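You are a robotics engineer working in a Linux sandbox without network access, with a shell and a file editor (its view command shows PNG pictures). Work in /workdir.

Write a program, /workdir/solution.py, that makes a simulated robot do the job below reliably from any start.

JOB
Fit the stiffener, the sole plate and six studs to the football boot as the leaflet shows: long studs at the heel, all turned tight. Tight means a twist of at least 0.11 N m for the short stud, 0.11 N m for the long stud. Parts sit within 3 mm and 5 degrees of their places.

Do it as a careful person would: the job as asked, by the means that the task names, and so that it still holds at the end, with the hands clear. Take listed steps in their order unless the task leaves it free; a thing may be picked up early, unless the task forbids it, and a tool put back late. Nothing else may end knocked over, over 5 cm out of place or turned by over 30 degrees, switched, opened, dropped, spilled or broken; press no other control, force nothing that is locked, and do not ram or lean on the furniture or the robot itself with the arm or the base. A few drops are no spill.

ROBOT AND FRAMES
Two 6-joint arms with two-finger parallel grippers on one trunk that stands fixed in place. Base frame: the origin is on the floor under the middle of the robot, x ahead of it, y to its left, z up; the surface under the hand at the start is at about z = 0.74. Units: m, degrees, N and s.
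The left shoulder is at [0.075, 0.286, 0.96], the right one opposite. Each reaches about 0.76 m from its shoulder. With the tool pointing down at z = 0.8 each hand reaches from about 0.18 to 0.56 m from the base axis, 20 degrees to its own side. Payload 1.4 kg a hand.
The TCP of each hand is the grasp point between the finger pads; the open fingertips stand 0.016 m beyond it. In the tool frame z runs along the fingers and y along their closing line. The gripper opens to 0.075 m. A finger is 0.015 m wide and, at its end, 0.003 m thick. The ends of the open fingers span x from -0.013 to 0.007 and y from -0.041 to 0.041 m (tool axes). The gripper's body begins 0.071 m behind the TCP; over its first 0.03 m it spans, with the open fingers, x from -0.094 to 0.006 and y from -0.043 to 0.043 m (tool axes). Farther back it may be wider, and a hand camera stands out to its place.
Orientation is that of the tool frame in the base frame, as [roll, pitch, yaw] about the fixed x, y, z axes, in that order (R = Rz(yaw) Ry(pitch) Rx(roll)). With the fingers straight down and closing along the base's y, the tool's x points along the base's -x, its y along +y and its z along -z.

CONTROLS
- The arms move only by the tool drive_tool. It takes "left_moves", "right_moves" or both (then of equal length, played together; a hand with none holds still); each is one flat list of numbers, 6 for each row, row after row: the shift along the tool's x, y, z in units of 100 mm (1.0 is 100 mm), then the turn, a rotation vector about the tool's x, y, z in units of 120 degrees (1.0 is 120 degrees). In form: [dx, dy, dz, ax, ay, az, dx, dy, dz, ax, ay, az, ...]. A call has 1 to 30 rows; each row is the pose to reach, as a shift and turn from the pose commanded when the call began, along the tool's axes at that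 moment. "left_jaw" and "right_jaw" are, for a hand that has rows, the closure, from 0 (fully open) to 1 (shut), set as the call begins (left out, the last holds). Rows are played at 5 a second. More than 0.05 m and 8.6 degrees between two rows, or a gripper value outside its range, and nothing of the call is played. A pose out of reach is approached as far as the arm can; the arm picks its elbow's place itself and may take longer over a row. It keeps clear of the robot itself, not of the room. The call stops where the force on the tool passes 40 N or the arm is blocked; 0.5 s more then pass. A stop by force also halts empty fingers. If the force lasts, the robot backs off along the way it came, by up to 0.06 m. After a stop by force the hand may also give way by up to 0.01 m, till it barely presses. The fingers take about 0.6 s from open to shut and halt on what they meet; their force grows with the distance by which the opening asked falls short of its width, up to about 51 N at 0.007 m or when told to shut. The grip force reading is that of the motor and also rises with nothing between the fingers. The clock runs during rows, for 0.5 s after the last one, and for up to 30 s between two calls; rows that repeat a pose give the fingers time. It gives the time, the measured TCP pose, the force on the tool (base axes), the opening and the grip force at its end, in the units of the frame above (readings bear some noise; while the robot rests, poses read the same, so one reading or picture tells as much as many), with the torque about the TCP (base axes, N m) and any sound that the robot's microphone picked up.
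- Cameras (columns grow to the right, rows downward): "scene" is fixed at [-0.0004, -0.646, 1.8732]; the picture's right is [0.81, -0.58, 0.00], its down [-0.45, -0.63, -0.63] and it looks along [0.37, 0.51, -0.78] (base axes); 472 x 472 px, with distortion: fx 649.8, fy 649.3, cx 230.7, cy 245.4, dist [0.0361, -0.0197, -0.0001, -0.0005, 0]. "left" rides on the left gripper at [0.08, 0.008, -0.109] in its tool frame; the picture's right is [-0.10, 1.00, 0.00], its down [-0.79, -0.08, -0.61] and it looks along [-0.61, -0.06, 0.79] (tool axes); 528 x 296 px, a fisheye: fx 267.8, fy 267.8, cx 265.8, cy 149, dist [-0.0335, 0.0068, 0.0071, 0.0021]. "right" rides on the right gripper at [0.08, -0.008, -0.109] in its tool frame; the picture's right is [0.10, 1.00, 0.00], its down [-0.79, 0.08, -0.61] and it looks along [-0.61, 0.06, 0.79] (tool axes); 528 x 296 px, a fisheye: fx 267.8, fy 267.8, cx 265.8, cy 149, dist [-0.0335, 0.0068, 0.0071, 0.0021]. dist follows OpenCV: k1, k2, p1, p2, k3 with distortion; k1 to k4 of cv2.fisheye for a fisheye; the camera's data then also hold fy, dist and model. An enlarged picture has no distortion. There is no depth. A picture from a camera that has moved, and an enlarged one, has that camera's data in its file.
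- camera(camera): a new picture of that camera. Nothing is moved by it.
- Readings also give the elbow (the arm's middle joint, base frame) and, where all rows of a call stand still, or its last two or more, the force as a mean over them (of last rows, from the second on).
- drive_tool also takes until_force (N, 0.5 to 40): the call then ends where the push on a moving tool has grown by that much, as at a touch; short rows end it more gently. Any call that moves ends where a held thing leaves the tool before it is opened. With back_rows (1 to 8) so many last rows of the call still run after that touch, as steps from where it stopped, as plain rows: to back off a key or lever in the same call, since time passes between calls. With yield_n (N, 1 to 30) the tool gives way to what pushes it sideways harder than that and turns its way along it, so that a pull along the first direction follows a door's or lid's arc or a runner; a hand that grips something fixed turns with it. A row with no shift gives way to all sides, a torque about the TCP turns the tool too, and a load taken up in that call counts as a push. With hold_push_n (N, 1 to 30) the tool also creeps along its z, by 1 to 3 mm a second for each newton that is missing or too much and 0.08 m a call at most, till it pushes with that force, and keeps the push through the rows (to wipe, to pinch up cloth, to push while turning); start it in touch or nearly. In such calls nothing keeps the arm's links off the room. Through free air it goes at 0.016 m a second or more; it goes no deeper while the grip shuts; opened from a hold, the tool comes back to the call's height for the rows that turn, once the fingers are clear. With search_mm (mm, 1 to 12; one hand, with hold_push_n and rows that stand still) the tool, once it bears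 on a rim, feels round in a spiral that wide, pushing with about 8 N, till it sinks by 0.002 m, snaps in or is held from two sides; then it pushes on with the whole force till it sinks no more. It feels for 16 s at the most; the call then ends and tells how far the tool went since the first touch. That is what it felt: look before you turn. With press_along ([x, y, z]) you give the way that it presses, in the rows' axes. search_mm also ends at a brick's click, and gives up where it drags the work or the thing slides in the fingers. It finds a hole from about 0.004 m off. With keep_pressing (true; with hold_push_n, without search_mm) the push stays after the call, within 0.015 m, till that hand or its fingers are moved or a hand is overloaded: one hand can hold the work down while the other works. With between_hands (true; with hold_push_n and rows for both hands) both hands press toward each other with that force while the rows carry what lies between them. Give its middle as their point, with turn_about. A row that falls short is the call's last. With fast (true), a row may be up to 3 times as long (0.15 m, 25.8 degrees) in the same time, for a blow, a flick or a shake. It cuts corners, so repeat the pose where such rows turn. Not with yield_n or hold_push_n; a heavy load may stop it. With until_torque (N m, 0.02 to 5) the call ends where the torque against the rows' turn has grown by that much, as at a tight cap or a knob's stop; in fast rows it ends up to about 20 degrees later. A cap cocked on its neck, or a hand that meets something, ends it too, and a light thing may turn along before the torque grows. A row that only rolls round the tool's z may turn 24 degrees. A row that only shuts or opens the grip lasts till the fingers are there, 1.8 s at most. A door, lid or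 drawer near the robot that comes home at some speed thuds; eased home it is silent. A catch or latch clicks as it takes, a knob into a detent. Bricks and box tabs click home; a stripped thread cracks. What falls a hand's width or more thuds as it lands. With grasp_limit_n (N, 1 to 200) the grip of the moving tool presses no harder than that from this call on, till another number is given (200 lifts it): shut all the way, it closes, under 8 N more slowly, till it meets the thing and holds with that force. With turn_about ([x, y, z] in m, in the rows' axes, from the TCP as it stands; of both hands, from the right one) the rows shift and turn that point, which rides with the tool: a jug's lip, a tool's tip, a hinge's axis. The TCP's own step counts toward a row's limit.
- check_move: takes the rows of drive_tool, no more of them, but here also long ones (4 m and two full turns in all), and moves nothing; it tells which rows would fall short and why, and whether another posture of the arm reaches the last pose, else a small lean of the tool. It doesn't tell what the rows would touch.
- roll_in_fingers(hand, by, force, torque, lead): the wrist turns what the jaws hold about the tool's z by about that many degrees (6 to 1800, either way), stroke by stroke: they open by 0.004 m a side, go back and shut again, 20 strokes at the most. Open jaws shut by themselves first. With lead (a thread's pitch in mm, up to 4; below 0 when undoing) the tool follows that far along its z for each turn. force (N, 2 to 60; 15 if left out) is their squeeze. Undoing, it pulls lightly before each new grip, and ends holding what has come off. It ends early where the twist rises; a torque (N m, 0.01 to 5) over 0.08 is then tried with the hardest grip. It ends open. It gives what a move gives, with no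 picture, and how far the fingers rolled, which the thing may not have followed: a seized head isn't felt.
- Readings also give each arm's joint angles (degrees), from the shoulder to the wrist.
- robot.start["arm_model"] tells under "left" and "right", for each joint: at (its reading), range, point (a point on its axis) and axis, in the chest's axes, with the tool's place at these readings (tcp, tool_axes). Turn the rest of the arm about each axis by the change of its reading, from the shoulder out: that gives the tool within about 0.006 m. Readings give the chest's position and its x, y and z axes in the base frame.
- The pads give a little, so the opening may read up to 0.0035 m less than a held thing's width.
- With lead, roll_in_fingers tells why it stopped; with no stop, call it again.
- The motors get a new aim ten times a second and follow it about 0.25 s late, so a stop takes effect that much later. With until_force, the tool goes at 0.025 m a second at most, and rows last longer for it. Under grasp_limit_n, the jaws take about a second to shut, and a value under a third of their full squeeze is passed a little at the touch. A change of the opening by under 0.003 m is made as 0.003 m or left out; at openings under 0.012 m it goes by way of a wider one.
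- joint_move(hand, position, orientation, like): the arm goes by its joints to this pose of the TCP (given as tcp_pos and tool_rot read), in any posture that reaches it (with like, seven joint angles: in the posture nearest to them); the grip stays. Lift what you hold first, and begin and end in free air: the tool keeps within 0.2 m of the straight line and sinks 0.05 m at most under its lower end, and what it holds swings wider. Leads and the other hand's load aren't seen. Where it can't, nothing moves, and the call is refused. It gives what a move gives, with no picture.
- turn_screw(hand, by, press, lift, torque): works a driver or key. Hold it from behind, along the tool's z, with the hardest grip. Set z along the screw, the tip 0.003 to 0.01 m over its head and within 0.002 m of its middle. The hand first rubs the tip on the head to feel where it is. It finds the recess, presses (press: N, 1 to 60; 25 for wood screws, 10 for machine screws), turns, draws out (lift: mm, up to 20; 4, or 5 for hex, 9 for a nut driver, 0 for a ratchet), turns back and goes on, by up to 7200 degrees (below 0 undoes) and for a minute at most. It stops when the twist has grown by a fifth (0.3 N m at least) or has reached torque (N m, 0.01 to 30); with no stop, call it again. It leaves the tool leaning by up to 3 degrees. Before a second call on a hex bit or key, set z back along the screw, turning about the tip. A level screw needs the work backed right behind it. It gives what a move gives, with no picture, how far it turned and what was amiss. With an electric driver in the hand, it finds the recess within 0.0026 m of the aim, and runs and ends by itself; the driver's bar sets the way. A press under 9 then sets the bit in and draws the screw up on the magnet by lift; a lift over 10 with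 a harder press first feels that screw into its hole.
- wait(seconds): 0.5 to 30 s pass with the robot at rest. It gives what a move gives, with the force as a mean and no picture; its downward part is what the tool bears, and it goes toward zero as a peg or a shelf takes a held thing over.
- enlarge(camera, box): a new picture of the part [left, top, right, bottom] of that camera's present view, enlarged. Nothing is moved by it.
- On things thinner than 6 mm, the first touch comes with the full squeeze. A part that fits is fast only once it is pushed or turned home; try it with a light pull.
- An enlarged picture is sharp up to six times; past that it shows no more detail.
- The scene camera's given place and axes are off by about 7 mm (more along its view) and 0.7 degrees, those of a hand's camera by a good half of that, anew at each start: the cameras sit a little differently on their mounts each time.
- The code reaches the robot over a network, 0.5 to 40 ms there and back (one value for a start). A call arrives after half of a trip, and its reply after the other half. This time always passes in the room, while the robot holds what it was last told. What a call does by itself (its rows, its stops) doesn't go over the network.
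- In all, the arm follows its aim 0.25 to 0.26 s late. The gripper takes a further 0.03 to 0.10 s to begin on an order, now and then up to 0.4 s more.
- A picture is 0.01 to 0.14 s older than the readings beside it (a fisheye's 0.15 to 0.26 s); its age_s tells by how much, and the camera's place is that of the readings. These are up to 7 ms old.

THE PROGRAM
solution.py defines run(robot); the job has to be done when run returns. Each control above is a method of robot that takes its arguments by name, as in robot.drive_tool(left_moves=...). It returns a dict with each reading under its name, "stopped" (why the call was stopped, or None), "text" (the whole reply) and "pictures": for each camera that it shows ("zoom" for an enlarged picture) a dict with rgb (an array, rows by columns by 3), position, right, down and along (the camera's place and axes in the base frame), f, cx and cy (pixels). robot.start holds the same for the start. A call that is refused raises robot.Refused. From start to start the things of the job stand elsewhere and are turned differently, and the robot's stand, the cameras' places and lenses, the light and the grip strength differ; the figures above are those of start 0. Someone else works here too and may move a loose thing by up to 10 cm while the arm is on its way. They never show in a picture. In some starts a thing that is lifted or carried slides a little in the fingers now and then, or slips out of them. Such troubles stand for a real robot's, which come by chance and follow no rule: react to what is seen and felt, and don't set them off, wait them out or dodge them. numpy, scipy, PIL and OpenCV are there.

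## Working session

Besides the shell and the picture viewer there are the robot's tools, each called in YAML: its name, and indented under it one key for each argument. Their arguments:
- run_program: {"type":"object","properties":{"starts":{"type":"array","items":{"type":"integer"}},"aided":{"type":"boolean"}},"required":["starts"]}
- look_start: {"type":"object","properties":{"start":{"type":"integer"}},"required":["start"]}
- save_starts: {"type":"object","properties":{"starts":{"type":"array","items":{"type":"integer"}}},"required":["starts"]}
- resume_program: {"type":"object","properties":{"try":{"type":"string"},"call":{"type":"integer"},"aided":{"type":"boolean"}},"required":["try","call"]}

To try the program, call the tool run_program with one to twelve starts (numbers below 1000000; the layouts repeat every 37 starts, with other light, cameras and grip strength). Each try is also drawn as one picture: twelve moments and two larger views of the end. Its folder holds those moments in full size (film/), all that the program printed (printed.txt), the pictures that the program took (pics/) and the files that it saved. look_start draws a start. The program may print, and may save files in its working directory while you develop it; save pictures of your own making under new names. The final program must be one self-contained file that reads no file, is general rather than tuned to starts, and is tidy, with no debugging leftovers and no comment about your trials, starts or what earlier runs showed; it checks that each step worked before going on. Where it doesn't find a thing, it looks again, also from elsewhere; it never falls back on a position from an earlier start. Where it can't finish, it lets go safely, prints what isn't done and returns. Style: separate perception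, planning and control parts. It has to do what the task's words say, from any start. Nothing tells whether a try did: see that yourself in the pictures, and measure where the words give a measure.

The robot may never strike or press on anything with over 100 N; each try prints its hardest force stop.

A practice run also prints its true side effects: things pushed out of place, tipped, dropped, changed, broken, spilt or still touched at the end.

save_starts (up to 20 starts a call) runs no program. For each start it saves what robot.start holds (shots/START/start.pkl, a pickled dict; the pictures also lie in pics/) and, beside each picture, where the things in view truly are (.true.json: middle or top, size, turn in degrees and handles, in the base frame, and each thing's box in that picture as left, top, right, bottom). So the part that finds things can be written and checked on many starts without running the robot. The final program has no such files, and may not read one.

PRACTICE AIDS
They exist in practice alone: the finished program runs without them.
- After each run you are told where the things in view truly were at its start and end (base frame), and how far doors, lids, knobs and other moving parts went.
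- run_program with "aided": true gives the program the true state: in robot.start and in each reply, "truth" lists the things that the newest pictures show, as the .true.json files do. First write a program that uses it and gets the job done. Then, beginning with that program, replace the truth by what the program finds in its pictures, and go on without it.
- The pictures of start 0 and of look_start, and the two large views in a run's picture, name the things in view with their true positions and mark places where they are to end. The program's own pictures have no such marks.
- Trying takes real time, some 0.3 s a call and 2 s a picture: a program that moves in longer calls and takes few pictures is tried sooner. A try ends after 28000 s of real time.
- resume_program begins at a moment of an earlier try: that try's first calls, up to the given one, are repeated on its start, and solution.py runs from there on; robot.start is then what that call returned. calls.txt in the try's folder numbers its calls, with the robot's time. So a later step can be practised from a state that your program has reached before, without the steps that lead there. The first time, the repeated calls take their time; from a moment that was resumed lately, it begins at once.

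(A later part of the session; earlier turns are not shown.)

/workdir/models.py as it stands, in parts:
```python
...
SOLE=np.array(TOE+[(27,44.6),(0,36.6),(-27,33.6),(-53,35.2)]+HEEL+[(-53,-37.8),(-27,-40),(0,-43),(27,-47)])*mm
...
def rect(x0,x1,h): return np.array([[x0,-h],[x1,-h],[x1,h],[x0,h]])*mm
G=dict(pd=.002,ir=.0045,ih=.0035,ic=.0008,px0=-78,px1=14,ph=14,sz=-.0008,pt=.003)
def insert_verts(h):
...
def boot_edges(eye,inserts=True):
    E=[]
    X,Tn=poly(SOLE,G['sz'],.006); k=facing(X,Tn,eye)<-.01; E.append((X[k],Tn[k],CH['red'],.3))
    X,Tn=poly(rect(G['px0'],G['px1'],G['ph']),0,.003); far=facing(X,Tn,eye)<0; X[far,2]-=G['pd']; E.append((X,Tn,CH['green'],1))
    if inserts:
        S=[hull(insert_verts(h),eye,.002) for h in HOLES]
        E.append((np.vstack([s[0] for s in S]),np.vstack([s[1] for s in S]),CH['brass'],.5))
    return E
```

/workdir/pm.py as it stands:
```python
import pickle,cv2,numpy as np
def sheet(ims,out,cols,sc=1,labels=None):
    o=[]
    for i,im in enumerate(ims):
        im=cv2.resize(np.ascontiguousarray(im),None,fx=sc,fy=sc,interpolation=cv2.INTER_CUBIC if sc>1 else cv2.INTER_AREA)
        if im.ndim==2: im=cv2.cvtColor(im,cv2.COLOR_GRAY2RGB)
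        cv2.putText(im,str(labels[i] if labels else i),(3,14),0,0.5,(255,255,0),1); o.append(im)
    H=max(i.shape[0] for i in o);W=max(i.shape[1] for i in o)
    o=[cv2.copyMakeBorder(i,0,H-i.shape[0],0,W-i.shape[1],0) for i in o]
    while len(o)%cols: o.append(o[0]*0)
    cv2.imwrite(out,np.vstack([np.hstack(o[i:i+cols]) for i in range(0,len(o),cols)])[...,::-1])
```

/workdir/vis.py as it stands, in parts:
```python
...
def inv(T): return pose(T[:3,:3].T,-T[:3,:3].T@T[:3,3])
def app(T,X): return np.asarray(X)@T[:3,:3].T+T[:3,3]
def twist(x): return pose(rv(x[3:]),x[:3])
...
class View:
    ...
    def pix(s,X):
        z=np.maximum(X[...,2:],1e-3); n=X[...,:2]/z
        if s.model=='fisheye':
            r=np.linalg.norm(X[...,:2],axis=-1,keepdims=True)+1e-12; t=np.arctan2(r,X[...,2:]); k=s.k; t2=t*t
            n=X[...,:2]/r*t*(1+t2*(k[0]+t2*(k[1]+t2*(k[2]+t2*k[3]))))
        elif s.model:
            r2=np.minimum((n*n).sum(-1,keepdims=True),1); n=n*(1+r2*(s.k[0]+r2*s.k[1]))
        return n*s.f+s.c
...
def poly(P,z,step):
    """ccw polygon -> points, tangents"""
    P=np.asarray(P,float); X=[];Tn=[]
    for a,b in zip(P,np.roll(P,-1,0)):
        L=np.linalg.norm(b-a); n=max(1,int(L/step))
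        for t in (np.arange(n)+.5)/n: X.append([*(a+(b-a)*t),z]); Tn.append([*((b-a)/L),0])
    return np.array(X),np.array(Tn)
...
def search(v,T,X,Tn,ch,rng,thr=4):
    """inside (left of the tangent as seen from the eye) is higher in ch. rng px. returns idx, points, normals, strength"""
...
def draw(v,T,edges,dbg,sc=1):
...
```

View /workdir/v/a.png

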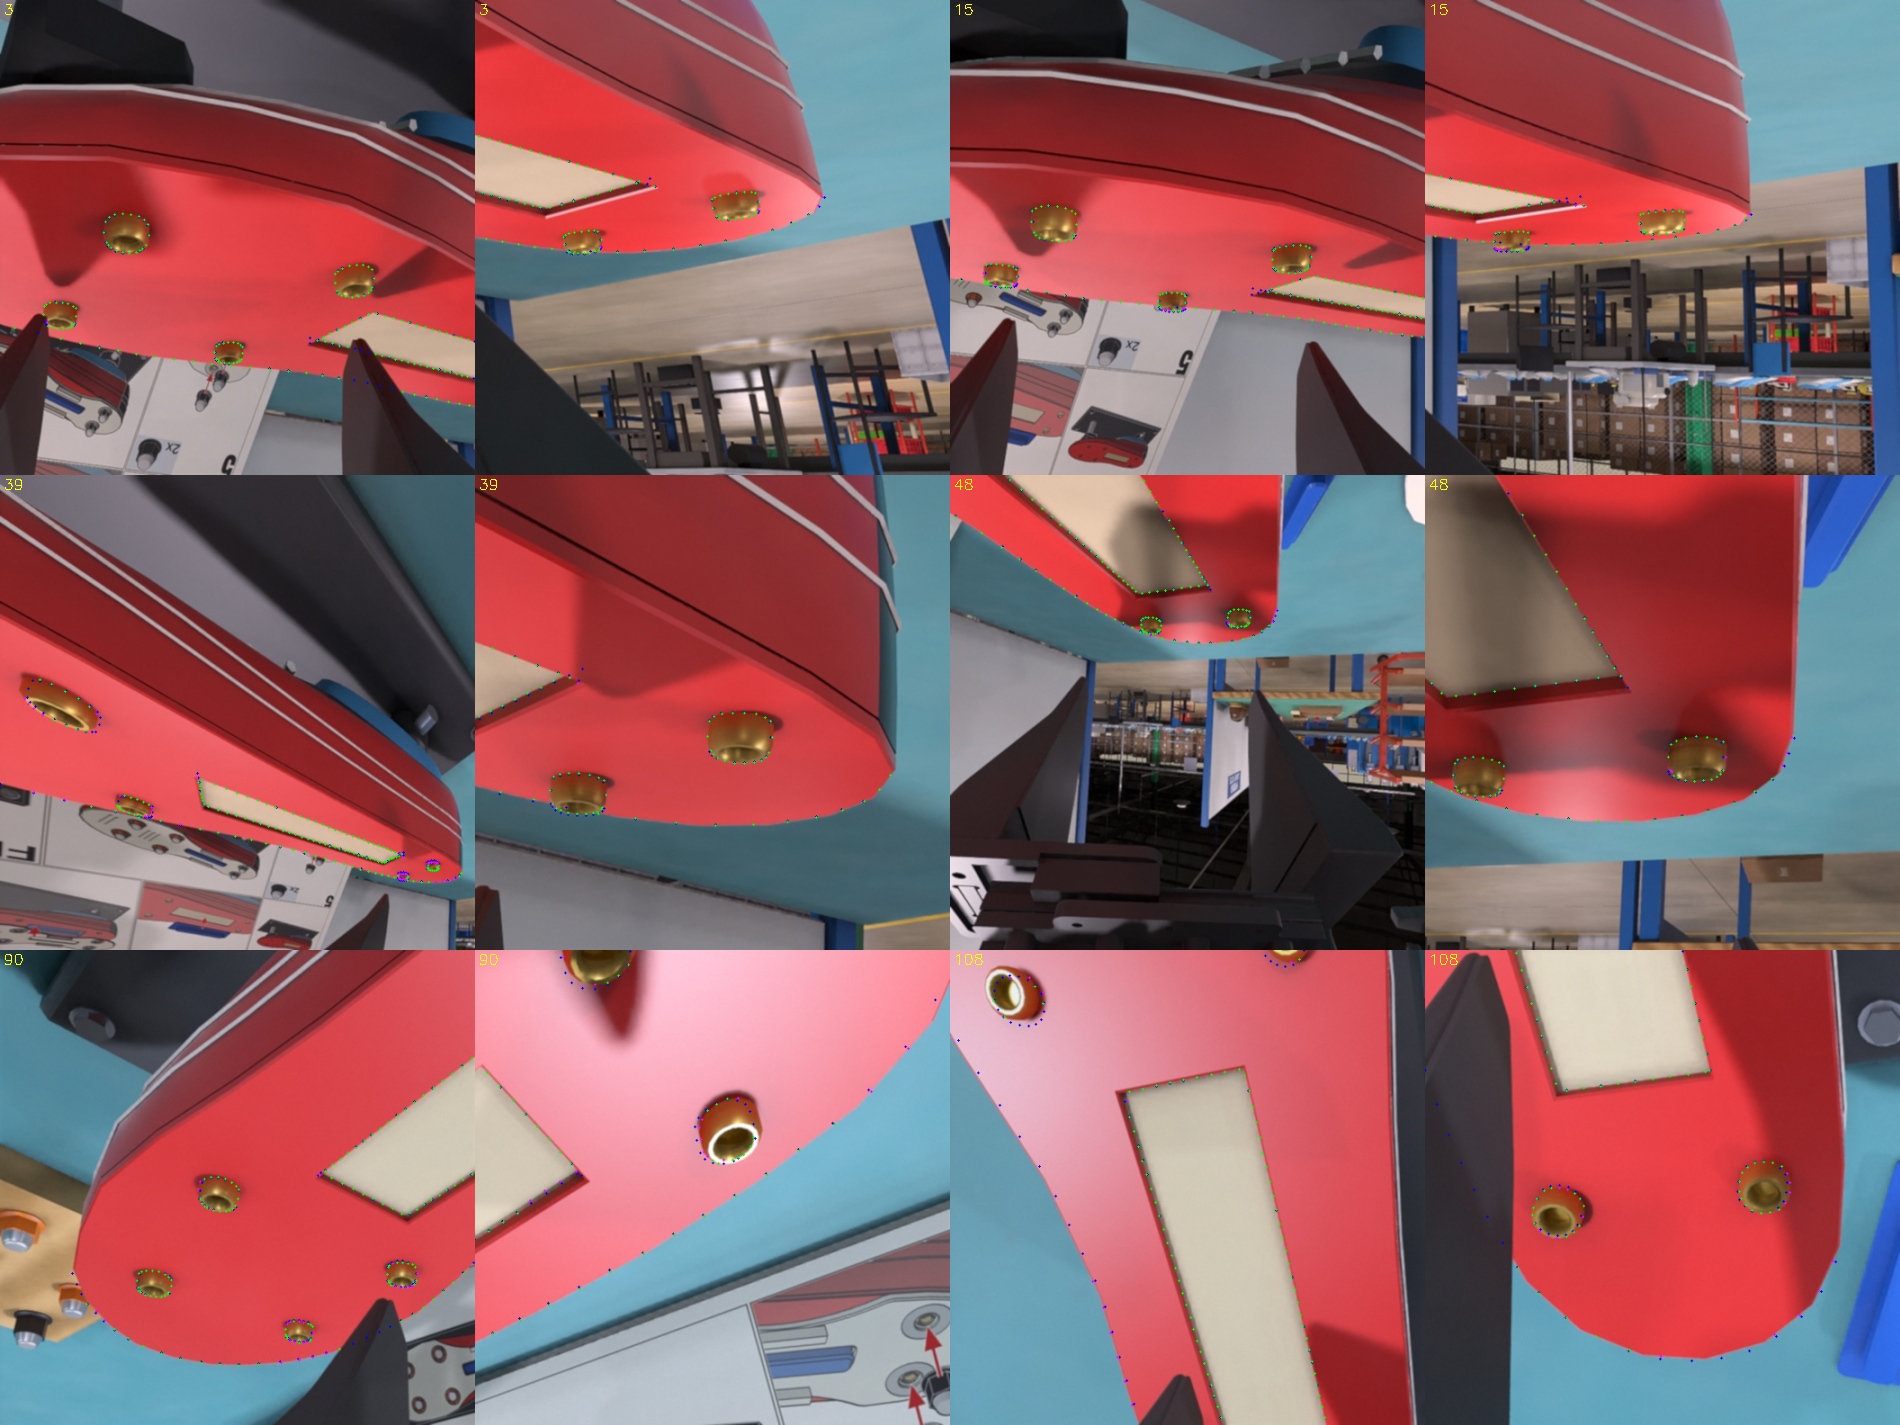

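```bash
cd /workdir; cat > geofit.py <<'E'
from models import *
from scipy.spatial import cKDTree
def geofit(items,edges,G,steps,ranges=(2,1.5,1,1,.7,.7),verbose=True):
    """items: list of dict(V=views,T=pose, fixed=bool). joint refinement of G[keys] and poses"""
    keys=list(steps)
    for rg in ranges:
        nk=len(keys); AA=np.eye(nk)*.05; bb=np.zeros(nk); back=[]; allr=[]; tot=0
        for o in items:
            T=o['T']; ed=o.get('edges',edges); E=ed(inv(T)[:3,3]); M=[]
            for v in o['V']:
                for g,(X,Tn,ch,wt) in enumerate(E):
                    if not len(X): continue
                    C=app(T,X); sc=v.f[0]/np.maximum(C[:,2] if v.model is None else np.linalg.norm(C,axis=1),.05)*1e-3
                    i,m,n,st,nt=search(v,T,X,Tn,ch,np.clip(rg*sc,2,60)); tot+=nt
                    if len(i): M.append((v,g,X[i],Tn[i],m,n,sc[i],wt*(.3 if v.model else 1)))
            def res(T,XX): return np.concatenate([((m[0].pix(app(T,X))-m[4])*m[5]).sum(1)/m[6] for m,X in zip(M,XX)])
            X0=[m[2] for m in M]; r=res(T,X0); wt=np.concatenate([np.full(len(m[2]),m[7]) for m in M])
            Jp=np.array([(res(T@twist(d),X0)-r)/1e-6 for d in np.eye(6)*1e-6]).T; Jg=[]
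            for k in keys:
                G[k]+=steps[k]*.02; E2=ed(inv(T)[:3,3]); G[k]-=steps[k]*.02
                XX=[]
                for m in M:
                    Y=E2[m[1]][0]; d,j=cKDTree(Y).query(m[2]); XX.append(np.where((d<5e-5)[:,None],Y[j],m[2]))
                Jg.append((res(T,XX)-r)/.02)
            Jg=np.array(Jg).T; w=wt/(1+(r/max(.2,rg*.4))**2)**2/.3**2
            App=Jp.T@(Jp*w[:,None])+np.diag(1/np.array(o.get('sd',[.02]*3+[.1]*3))**2); Apg=Jp.T@(Jg*w[:,None]); Ai=np.linalg.inv(App); bp=Jp.T@(w*r)
            AA+=Jg.T@(Jg*w[:,None])-Apg.T@Ai@Apg; bb+=Jg.T@(w*r)-Apg.T@Ai@bp; back.append((Ai,Apg,bp)); allr.append(r)
            o['dbg']=[(m[0],m[4],((m[0].pix(app(T,m[2]))-m[4])*m[5]).sum(1)/m[6],m[2]) for m in M]
        dg=-np.linalg.solve(AA,bb)
        for k,d in zip(keys,dg): G[k]+=d*steps[k]
        for o,(Ai,Apg,bp) in zip(items,back): o['T']=o['T']@twist(-Ai@(bp+Apg@dg))
        r=np.concatenate(allr)
        if verbose: print(rg,'inl %.3f med %.3f'%((abs(r)<.3).sum()/tot,np.median(abs(r))),{k:round(float(G[k]),5) for k in keys})
E
python3 - <<'E'
s=open('/workdir/models.py').read()
s=s.replace("G=dict(pd=.002,ir=.0045,ih=.0035,ic=.0008,px0=-78,px1=14,ph=14,sz=-.0008,pt=.003)","G=dict(pd=.0026,ir=.0043,ih=.0043,ic=.0006,px0=-78.3,px1=14.3,ph=14.2,sz=-.0004,pt=.003,sx=1,sy=1,ox=0,oy=0,py=0)")
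s=s.replace("poly(SOLE,G['sz'],.006)","poly(SOLE*[G['sx'],G['sy']]+[G['ox'],G['oy']],G['sz'],.006)").replace("rect(G['px0'],G['px1'],G['ph']),0","rect(G['px0'],G['px1'],G['ph'])+[0,G['py']],0")
open('/workdir/models.py','w').write(s)
E
cat > an3.py <<'E'
from geofit import *
from pm import *
P=pickle.load(open('runs/008_start1/pics.pkl','rb')); O=pickle.load(open('an1.pkl','rb'))
for o in O: o['V']=[View(P[o['i']+k]['pic']) for k in range(3)]
geofit(O,boot_edges,G,dict(ih=1e-3,pd=1e-3,ir=1e-3,ic=1e-3,px0=1,px1=1,ph=1,py=1e-3,sz=1e-3,sx=.005,sy=.01,ox=1e-3,oy=1e-3),ranges=(3,3,2,2,2,1.5,1.5,1,1,.7,.7))
ims=[];lab=[]
for o in O:
    if o['i'] in (3,15,39,48,90,108):
        for v in o['V'][1:]: ims.append(draw(v,o['T'],boot_edges,o['dbg'])); lab.append(o['i'])
    del o['V'],o['dbg']
sheet(ims,'v/a.png',4,.9,lab); pickle.dump(O,open('an3.pkl','wb'))
E
time python3 an3.py
```

```text
3 inl 0.362 med 0.419 {'ih': 0.00438, 'pd': 0.00218, 'ir': 0.00425, 'ic': 0.00079, 'px0': -77.6951, 'px1': 13.95426, 'ph': 13.67893, 'py': -0.00045, 'sz': -8e-05, 'sx': 0.99573, 'sy': 0.98123, 'ox': -0.00023, 'oy': 5e-05}
3 inl 0.768 med 0.147 {'ih': 0.00433, 'pd': 0.00216, 'ir': 0.00426, 'ic': 0.0007, 'px0': -77.62914, 'px1': 13.94736, 'ph': 13.63824, 'py': -0.00051, 'sz': -8e-05, 'sx': 0.99534, 'sy': 0.97986, 'ox': -0.00026, 'oy': 2e-05}
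2 inl 0.772 med 0.135 {'ih': 0.00435, 'pd': 0.00214, 'ir': 0.00427, 'ic': 0.0007, 'px0': -77.6061, 'px1': 13.93944, 'ph': 13.62556, 'py': -0.00052, 'sz': -7e-05, 'sx': 0.99539, 'sy': 0.9796, 'ox': -0.00026, 'oy': 3e-05}
2 inl 0.772 med 0.133 {'ih': 0.00435, 'pd': 0.00213, 'ir': 0.00427, 'ic': 0.0007, 'px0': -77.59834, 'px1': 13.93696, 'ph': 13.62141, 'py': -0.00052, 'sz': -6e-05, 'sx': 0.99538, 'sy': 0.97953, 'ox': -0.00026, 'oy': 3e-05}
2 inl 0.772 med 0.132 {'ih': 0.00435, 'pd': 0.00213, 'ir': 0.00427, 'ic': 0.0007, 'px0': -77.59676, 'px1': 13.93612, 'ph': 13.61992, 'py': -0.00052, 'sz': -6e-05, 'sx': 0.99538, 'sy': 0.97952, 'ox': -0.00026, 'oy': 3e-05}
1.5 inl 0.772 med 0.132 {'ih': 0.00437, 'pd': 0.00212, 'ir': 0.00428, 'ic': 0.00071, 'px0': -77.59125, 'px1': 13.92913, 'ph': 13.61478, 'py': -0.00051, 'sz': -6e-05, 'sx': 0.99545, 'sy': 0.97942, 'ox': -0.00026, 'oy': 3e-05}
1.5 inl 0.771 med 0.130 {'ih': 0.00437, 'pd': 0.00212, 'ir': 0.00428, 'ic': 0.00071, 'px0': -77.59109, 'px1': 13.92793, 'ph': 13.61351, 'py': -0.00051, 'sz': -5e-05, 'sx': 0.99545, 'sy': 0.97939, 'ox': -0.00026, 'oy': 3e-05}
1 inl 0.770 med 0.130 {'ih': 0.00438, 'pd': 0.00211, 'ir': 0.00429, 'ic': 0.00071, 'px0': -77.58599, 'px1': 13.92369, 'ph': 13.60878, 'py': -0.0005, 'sz': -5e-05, 'sx': 0.9955, 'sy': 0.97934, 'ox': -0.00027, 'oy': 4e-05}
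1 inl 0.767 med 0.128 {'ih': 0.00438, 'pd': 0.00211, 'ir': 0.00429, 'ic': 0.00071, 'px0': -77.58465, 'px1': 13.92475, 'ph': 13.6077, 'py': -0.0005, 'sz': -6e-05, 'sx': 0.99553, 'sy': 0.97938, 'ox': -0.00027, 'oy': 4e-05}
0.7 inl 0.766 med 0.127 {'ih': 0.00438, 'pd': 0.00212, 'ir': 0.0043, 'ic': 0.00071, 'px0': -77.57773, 'px1': 13.93025, 'ph': 13.60503, 'py': -0.0005, 'sz': -7e-05, 'sx': 0.99565, 'sy': 0.97954, 'ox': -0.00028, 'oy': 5e-05}
0.7 inl 0.762 med 0.126 {'ih': 0.00438, 'pd': 0.00212, 'ir': 0.00431, 'ic': 0.00071, 'px0': -77.57128, 'px1': 13.93414, 'ph': 13.60411, 'py': -0.0005, 'sz': -8e-05, 'sx': 0.99575, 'sy': 0.97971, 'ox': -0.00029, 'oy': 6e-05}
real	0m15.310s
user	0m15.291s
sys	0m0.212s
```

```bash
cd /workdir && ls -la && cat base1.py && cat vis.py && cat models.py
```

```text
total 5432
drwxr-xr-x  7 agent agent    4096 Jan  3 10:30 .
drwxr-xr-x 22 root  root     4096 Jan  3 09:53 ..
-rw-r--r--  1 agent agent   25341 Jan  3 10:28 an1.pkl
-rw-r--r--  1 agent agent    1280 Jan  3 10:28 an1.py
-rw-r--r--  1 agent agent    1302 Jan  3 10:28 an2.py
-rw-r--r--  1 agent agent   25341 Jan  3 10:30 an3.pkl
-rw-r--r--  1 agent agent     605 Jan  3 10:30 an3.py
-rw-r--r--  1 agent agent    1819 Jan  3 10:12 base0.py
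-rw-r--r--  1 agent agent    3327 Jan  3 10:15 base1.py
-rw-r--r--  1 agent agent 2700128 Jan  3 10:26 boot_mean.npy
-rw-r--r--  1 agent agent    1391 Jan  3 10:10 devlib.py
-rw-r--r--  1 agent agent    3351 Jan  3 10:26 geo1.py
-rw-r--r--  1 agent agent    2249 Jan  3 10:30 geofit.py
-rw-r--r--  1 agent agent    1514 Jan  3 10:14 kin0.py
-rw-r--r--  1 agent agent    1529 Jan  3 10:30 models.py
-rw-r--r--  1 agent agent     630 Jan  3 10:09 mont.py
drwxr-xr-x  2 agent agent    4096 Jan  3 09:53 pics
-rw-r--r--  1 agent agent 2700128 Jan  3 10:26 plate_mean.npy
-rw-r--r--  1 agent agent     667 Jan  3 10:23 pm.py
-rw-r--r--  1 agent agent     554 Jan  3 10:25 rect.py
drwxr-xr-x 16 agent agent    4096 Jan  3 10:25 runs
drwxr-xr-x 39 agent agent    4096 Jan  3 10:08 shots
-rw-r--r--  1 agent agent    5591 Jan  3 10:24 solution.py
drwxr-xr-x  3 agent agent    4096 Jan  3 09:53 start0
drwxr-xr-x  2 agent agent    4096 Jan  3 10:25 v
-rw-r--r--  1 agent agent    5731 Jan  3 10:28 vis.py
import numpy as np, pickle, time, json
from scipy.spatial.transform import Rotation as Rot
np.set_printoptions(precision=3,suppress=True,linewidth=200)
LOG=[]
def rot_of(rpy): return Rot.from_euler('xyz',rpy,degrees=True).as_matrix()
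def rv(v): return Rot.from_rotvec(v).as_matrix()
def rlog(R): return Rot.from_matrix(R).as_rotvec()
def Rx(a): c,s=np.cos(a),np.sin(a); return np.array([[1,0,0],[0,c,-s],[0,s,c]])
def Ry(a): c,s=np.cos(a),np.sin(a); return np.array([[c,0,s],[0,1,0],[-s,0,c]])
def Rz(a): c,s=np.cos(a),np.sin(a); return np.array([[c,-s,0],[s,c,0],[0,0,1]])
rad=np.radians; deg=np.degrees
def tool(head,pitch,roll=0):
    return Rz(rad(head))@Ry(-rad(pitch))@Rx(rad(roll))@np.diag([-1.,1,-1])
TA=np.array([[0,0,1.],[0,1,0],[-1,0,0]])
FORE=np.hypot(.245,.06); FA=np.arctan2(.245,.06)
def fk(side,q):
    q=rad(q); p=np.array([.06,.3 if side=='left' else -.3,.96])
    R=Rz(q[0]); p=p+R@[.02,0,0]
    R=R@Ry(q[1]); p=p+R@[0,0,.264]
    R=R@Ry(q[2]-np.pi/2); p=p+R@[.245,0,.06]
    R=R@Ry(q[3]); p=p+R@[.074,0,0]
    R=R@Rz(q[4])@Rx(q[5])@TA
    return p+R@[.044,0,.1663],R
def ik(side,p,R):
    c=p-R@[.044,0,.1663]-[.06,.3 if side=='left' else -.3,.96]
    q1=np.arctan2(c[1],c[0]); z=Rz(-q1)@R[:,2]
    q5=np.arcsin(z[1]); ph=np.arctan2(-z[2],z[0])
    r=np.hypot(c[0],c[1])-.02-.074*np.cos(ph); h=c[2]+.074*np.sin(ph)
    cb=(r*r+h*h-.264**2-FORE**2)/(2*.264*FORE)
    if cb>1: return None
    b=np.arccos(cb); q2=np.arctan2(r,h)-np.arctan2(FORE*np.sin(b),.264+FORE*cb)
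    q3=b-FA+np.pi/2; q4=ph-(q2+q3-np.pi/2)
    M=(Rz(q1)@Ry(ph)@Rz(q5)).T@R@TA.T
    return deg([q1,q2,q3,q4,q5,np.arctan2(M[2,1],M[1,1])])
class Hand:
    def __init__(s,robot,side):
        s.robot=robot; s.side=side; s.take(robot.start); s.qc=s.q.copy()
    def take(s,r):
        s.r=r; s.p=np.array(r[s.side+'_tcp_pos']); s.R=rot_of(r[s.side+'_tool_rot'])
        a=np.array(r[s.side+'_joint angles'])[[0,1,3,4,5,6]]; k=-1 if s.side=='left' else 1
        s.q=np.array([k*a[0],a[1],a[2],a[3],-k*(a[4]-90),k*a[5]])
        s.qik=ik(s.side,s.p,s.R); s.F=np.r_[r[s.side+'_force'],r[s.side+'_moment']]
    def rows(s,qs,jaw=None,tag='',**kw):
        p0,R0=fk(s.side,s.qc); out=[]
        for q in qs:
            p,R=fk(s.side,q); out+=list(R0.T@(p-p0)*10)+list(deg(rlog(R0.T@R))/120)
        a={s.side+'_moves':[float(x) for x in out]}
        if jaw is not None: a[s.side+'_jaw']=jaw
        r=s.robot.drive_tool(**a,**kw); s.take(r); s.qc=np.array(qs[-1],float)
        LOG.append(dict(tag=tag,side=s.side,qc=s.qc.copy(),qs=np.array(qs),q=s.q.copy(),qik=s.qik,p=s.p,R=s.R,F=s.F,t=r['t'],text=r['text']))
        if 'reach' in r['text'] or r['stopped']: print('!!',r['stopped'],[l for l in r['text'].split('\n') if 'reach' in l])
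        return r
    def goq(s,q,jaw=None,hold=0,**kw):
        q=np.array(q,float); n=1
        while True:
            qs=[s.qc+(q-s.qc)*k/n for k in range(n+1)]; P=[fk(s.side,x) for x in qs]
            if all(np.linalg.norm(a[0]-b[0])<.04 and deg(np.linalg.norm(rlog(a[1].T@b[1])))<7 for a,b in zip(P,P[1:])): break
            n+=1
        qs=qs[1:]+[q]*hold
        for i in range(0,len(qs),30): r=s.rows(qs[i:i+30],jaw,**kw)
        return r
    def go(s,p,R,**kw):
        q=ik(s.side,np.array(p,float),R); assert q is not None and abs(q[3])<87 and abs(q[5])<117,(p,q)
        return s.goq(q,**kw)
import numpy as np, cv2
from scipy.spatial.transform import Rotation as Rot
from scipy.ndimage import gaussian_filter1d
def rv(v): return Rot.from_rotvec(v).as_matrix()
def rlog(R): return Rot.from_matrix(R).as_rotvec()
def pose(R=np.eye(3),p=(0,0,0)):
    T=np.eye(4); T[:3,:3]=R; T[:3,3]=p; return T
def inv(T): return pose(T[:3,:3].T,-T[:3,:3].T@T[:3,3])
def app(T,X): return np.asarray(X)@T[:3,:3].T+T[:3,3]
def twist(x): return pose(rv(x[3:]),x[:3])
def untwist(T): return np.r_[T[:3,3],rlog(T[:3,:3])]
class View:
    def __init__(s,pic):
        s.rgb=pic['rgb'].astype(np.float32); s.f=np.array([pic['f'],pic.get('fy',pic['f'])]); s.c=np.array([pic['cx'],pic['cy']])-.5
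        s.model=pic.get('model'); s.k=pic.get('dist')
        U,_,V=np.linalg.svd(np.array([pic['right'],pic['down'],pic['along']]).T); s.read=pose(U@V,pic['position'])
    def pix(s,X):
        z=np.maximum(X[...,2:],1e-3); n=X[...,:2]/z
        if s.model=='fisheye':
            r=np.linalg.norm(X[...,:2],axis=-1,keepdims=True)+1e-12; t=np.arctan2(r,X[...,2:]); k=s.k; t2=t*t
            n=X[...,:2]/r*t*(1+t2*(k[0]+t2*(k[1]+t2*(k[2]+t2*k[3]))))
        elif s.model:
            r2=np.minimum((n*n).sum(-1,keepdims=True),1); n=n*(1+r2*(s.k[0]+r2*s.k[1]))
        return n*s.f+s.c
CH={'green':lambda c:c[...,1],'brass':lambda c:2*(c[...,1]-c[...,2]),'red':lambda c:c[...,0]-c[...,1],'r':lambda c:c[...,0],
    'lum':lambda c:c.mean(-1),'blue':lambda c:1.5*(c[...,2]-c[...,1])}
def poly(P,z,step):
    """ccw polygon -> points, tangents"""
    P=np.asarray(P,float); X=[];Tn=[]
    for a,b in zip(P,np.roll(P,-1,0)):
        L=np.linalg.norm(b-a); n=max(1,int(L/step))
        for t in (np.arange(n)+.5)/n: X.append([*(a+(b-a)*t),z]); Tn.append([*((b-a)/L),0])
    return np.array(X),np.array(Tn)
def circle(c,r,n=24):
    a=np.arange(n)*2*np.pi/n
    return np.c_[c[0]+r*np.cos(a),c[1]+r*np.sin(a),0*a+c[2]],np.c_[-np.sin(a),np.cos(a),0*a]
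def facing(X,Tn,eye):
    """>0 where outward side of a ccw contour faces the eye"""
    return Tn[:,1]*(eye[0]-X[:,0])-Tn[:,0]*(eye[1]-X[:,1])
def hull(V,eye,step):
    """silhouette of the convex hull of V seen from eye, ccw as seen"""
    d=V.mean(0)-eye; d/=np.linalg.norm(d); u=np.cross(d,[.1,.2,1]); u/=np.linalg.norm(u); v=np.cross(u,d)
    W=V-eye; q=np.c_[W@u,W@v]/(W@d)[:,None]
    i=cv2.convexHull((q*1000).astype(np.float32),clockwise=False,returnPoints=False)[:,0]
    X=[];Tn=[]
    for a,b in zip(V[i],np.roll(V[i],-1,0)):
        L=np.linalg.norm(b-a); n=max(1,int(L/step))
        for t in (np.arange(n)+.5)/n: X.append(a+(b-a)*t); Tn.append((b-a)/L)
    return np.array(X),np.array(Tn)
def search(v,T,X,Tn,ch,rng,thr=4):
    """inside (left of the tangent as seen from the eye) is higher in ch. rng px. returns idx, points, normals, strength"""
    C=app(T,X); p=v.pix(C); t=v.pix(app(T,X+Tn*2e-4))-p; t/=np.linalg.norm(t,axis=1,keepdims=True)+1e-12
    n=np.c_[-t[:,1],t[:,0]]   # outward (image y is down)
    H,W=v.rgb.shape[:2]
    ok=(C[:,2]>.02)&(p[:,0]>2)&(p[:,0]<W-3)&(p[:,1]>2)&(p[:,1]<H-3)
    idx=np.nonzero(ok)[0]
    if not len(idx): return idx,p[:0],n[:0],np.zeros(0),0
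    p,t,n=p[ok],t[ok],n[ok]; rng=np.broadcast_to(rng,len(X))[ok]
    R=int(rng.max()+5); s=np.arange(-R,R+.1,.5)
    pr=0
    for o in (-1,0,1):
        Q=(p[:,None]+n[:,None]*s[None,:,None]+o*t[:,None]).astype(np.float32)
        pr=pr+cv2.remap(v.rgb,Q[...,0],Q[...,1],cv2.INTER_LINEAR,borderMode=cv2.BORDER_REPLICATE)/3
    g=-gaussian_filter1d(ch(pr),2,order=1,axis=1,mode='nearest')*2
    pk=np.zeros_like(g,bool); pk[:,1:-1]=(g[:,1:-1]>=g[:,:-2])&(g[:,1:-1]>g[:,2:])
    w=np.where(pk&(np.abs(s)<=rng[:,None]),g*np.exp(-.5*(s/rng[:,None])**2),0)
    k=np.clip(w.argmax(1),1,len(s)-2); r=np.arange(len(k)); a,b,c=g[r,k-1],g[r,k],g[r,k+1]
    off=s[k]+.25*(a-c)/np.minimum(a-2*b+c,-1e-6); good=(w[r,k]>0)&(b>thr)
    return idx[good],(p+n*off[:,None])[good],n[good],b[good],len(idx)
def fit(views,T,edges,ranges=(6,4,2.5,1.5,1,.7),prior=None,dbg=None):
    """T object->camera. edges(eye)-> list of (X,Tn,ch,weight). ranges mm."""
    T0=T.copy()
    for rg in ranges:
        E=edges(inv(T)[:3,3]); M=[]; tot=0
        for v in views:
            for X,Tn,ch,wt in E:
                if not len(X): continue
                sc=v.f[0]/np.maximum(app(T,X)[:,2] if v.model is None else np.linalg.norm(app(T,X),axis=1),.05)*1e-3
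                i,m,n,st,nt=search(v,T,X,Tn,ch,np.clip(rg*sc,2,60)); tot+=nt
                if len(i): M.append((v,X[i],m,n,sc[i],wt))
        if not M: return T,None,0,0
        def res(T): return np.concatenate([((v.pix(app(T,X))-m)*n).sum(1)/sc for v,X,m,n,sc,wt in M])
        wt=np.concatenate([np.full(len(m[1]),m[5]) for m in M])
        for it in range(3):
            r=res(T); J=np.array([(res(T@twist(d))-r)/1e-6 for d in np.eye(6)*1e-6]).T
            k=max(.15,rg*.3); w=wt/(1+(r/k)**2)**2/max(.3,rg*.5)**2
            A=J.T@(J*w[:,None]); b=J.T@(w*r)
            P=np.diag(1/np.array([.02]*3+[.1]*3)**2) if prior is None else prior
            dx=-np.linalg.solve(A+P,b+P@untwist(inv(T0)@T)); T=T@twist(dx)
    r=res(T)
    if dbg is not None: dbg.extend([(v,m,((v.pix(app(T,X))-m)*n).sum(1)/sc,X) for v,X,m,n,sc,wt in M])
    return T,A,(np.abs(r)<.35).sum(),tot
def draw(v,T,edges,dbg,sc=1):
    im=cv2.resize(v.rgb.astype(np.uint8),None,fx=sc,fy=sc,interpolation=cv2.INTER_CUBIC)
    for X,Tn,ch,wt in edges(inv(T)[:3,3]):
        for p in v.pix(app(T,X)):
            if np.abs(p).max()<3000: cv2.circle(im,tuple(((p+.5)*sc-.5).round().astype(int)),1,(0,0,255),-1)
    for u,m,r,_ in dbg:
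        if u is v:
            for p,e in zip(m,r): cv2.circle(im,tuple(((p+.5)*sc-.5).round().astype(int)),1,(0,255,0) if abs(e)<.35 else (255,0,255),-1)
    return im
from vis import *
mm=1e-3
HOLES=np.array([[34,28],[34,-28],[88,27],[88,-20],[-100,19],[-100,-19]])*mm
TOE=[(53,-48.5),(78,-44.5),(99,-38.6),(116,-29.3),(129.5,-17.2),(137.6,-5.5),(140.2,7.7),(137.6,21),(129.5,31.2),(116,41),(99,47.6),(78,50),(53,50)]
HEEL=[(-80,35.8),(-98,34.3),(-116,30.8),(-129,23.3),(-137.5,12),(-140,0),(-137.5,-12),(-129,-23.3),(-116,-30.8),(-98,-34.3),(-80,-35.8)]
SOLE=np.array(TOE+[(27,44.6),(0,36.6),(-27,33.6),(-53,35.2)]+HEEL+[(-53,-37.8),(-27,-40),(0,-43),(27,-47)])*mm
WAIST_L=[(31.5,45.6),(19,37.1),(6,30.8),(-6,26.7),(-19,24.4),(-32,23.6),(-45,24.3),(-57,26.5),(-69,30.5)]
PLATE=np.array(TOE+WAIST_L+HEEL+[(x,-y) for x,y in WAIST_L[:0:-1]]+[(33,-47.2)])*mm
def rect(x0,x1,h): return np.array([[x0,-h],[x1,-h],[x1,h],[x0,h]])*mm
G=dict(pd=.0026,ir=.0043,ih=.0043,ic=.0006,px0=-78.3,px1=14.3,ph=14.2,sz=-.0004,pt=.003,sx=1,sy=1,ox=0,oy=0,py=0)
def insert_verts(h):
    return np.vstack([circle([*h,0],G['ir'],16)[0],circle([*h,G['ih']-G['ic']],G['ir'],16)[0],circle([*h,G['ih']],G['ir']-G['ic'],16)[0]])
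def boot_edges(eye,inserts=True):
    E=[]
    X,Tn=poly(SOLE*[G['sx'],G['sy']]+[G['ox'],G['oy']],G['sz'],.006); k=facing(X,Tn,eye)<-.01; E.append((X[k],Tn[k],CH['red'],.3))
    X,Tn=poly(rect(G['px0'],G['px1'],G['ph'])+[0,G['py']],0,.003); far=facing(X,Tn,eye)<0; X[far,2]-=G['pd']; E.append((X,Tn,CH['green'],1))
    if inserts:
        S=[hull(insert_verts(h),eye,.002) for h in HOLES]
        E.append((np.vstack([s[0] for s in S]),np.vstack([s[1] for s in S]),CH['brass'],.5))
    return E
```

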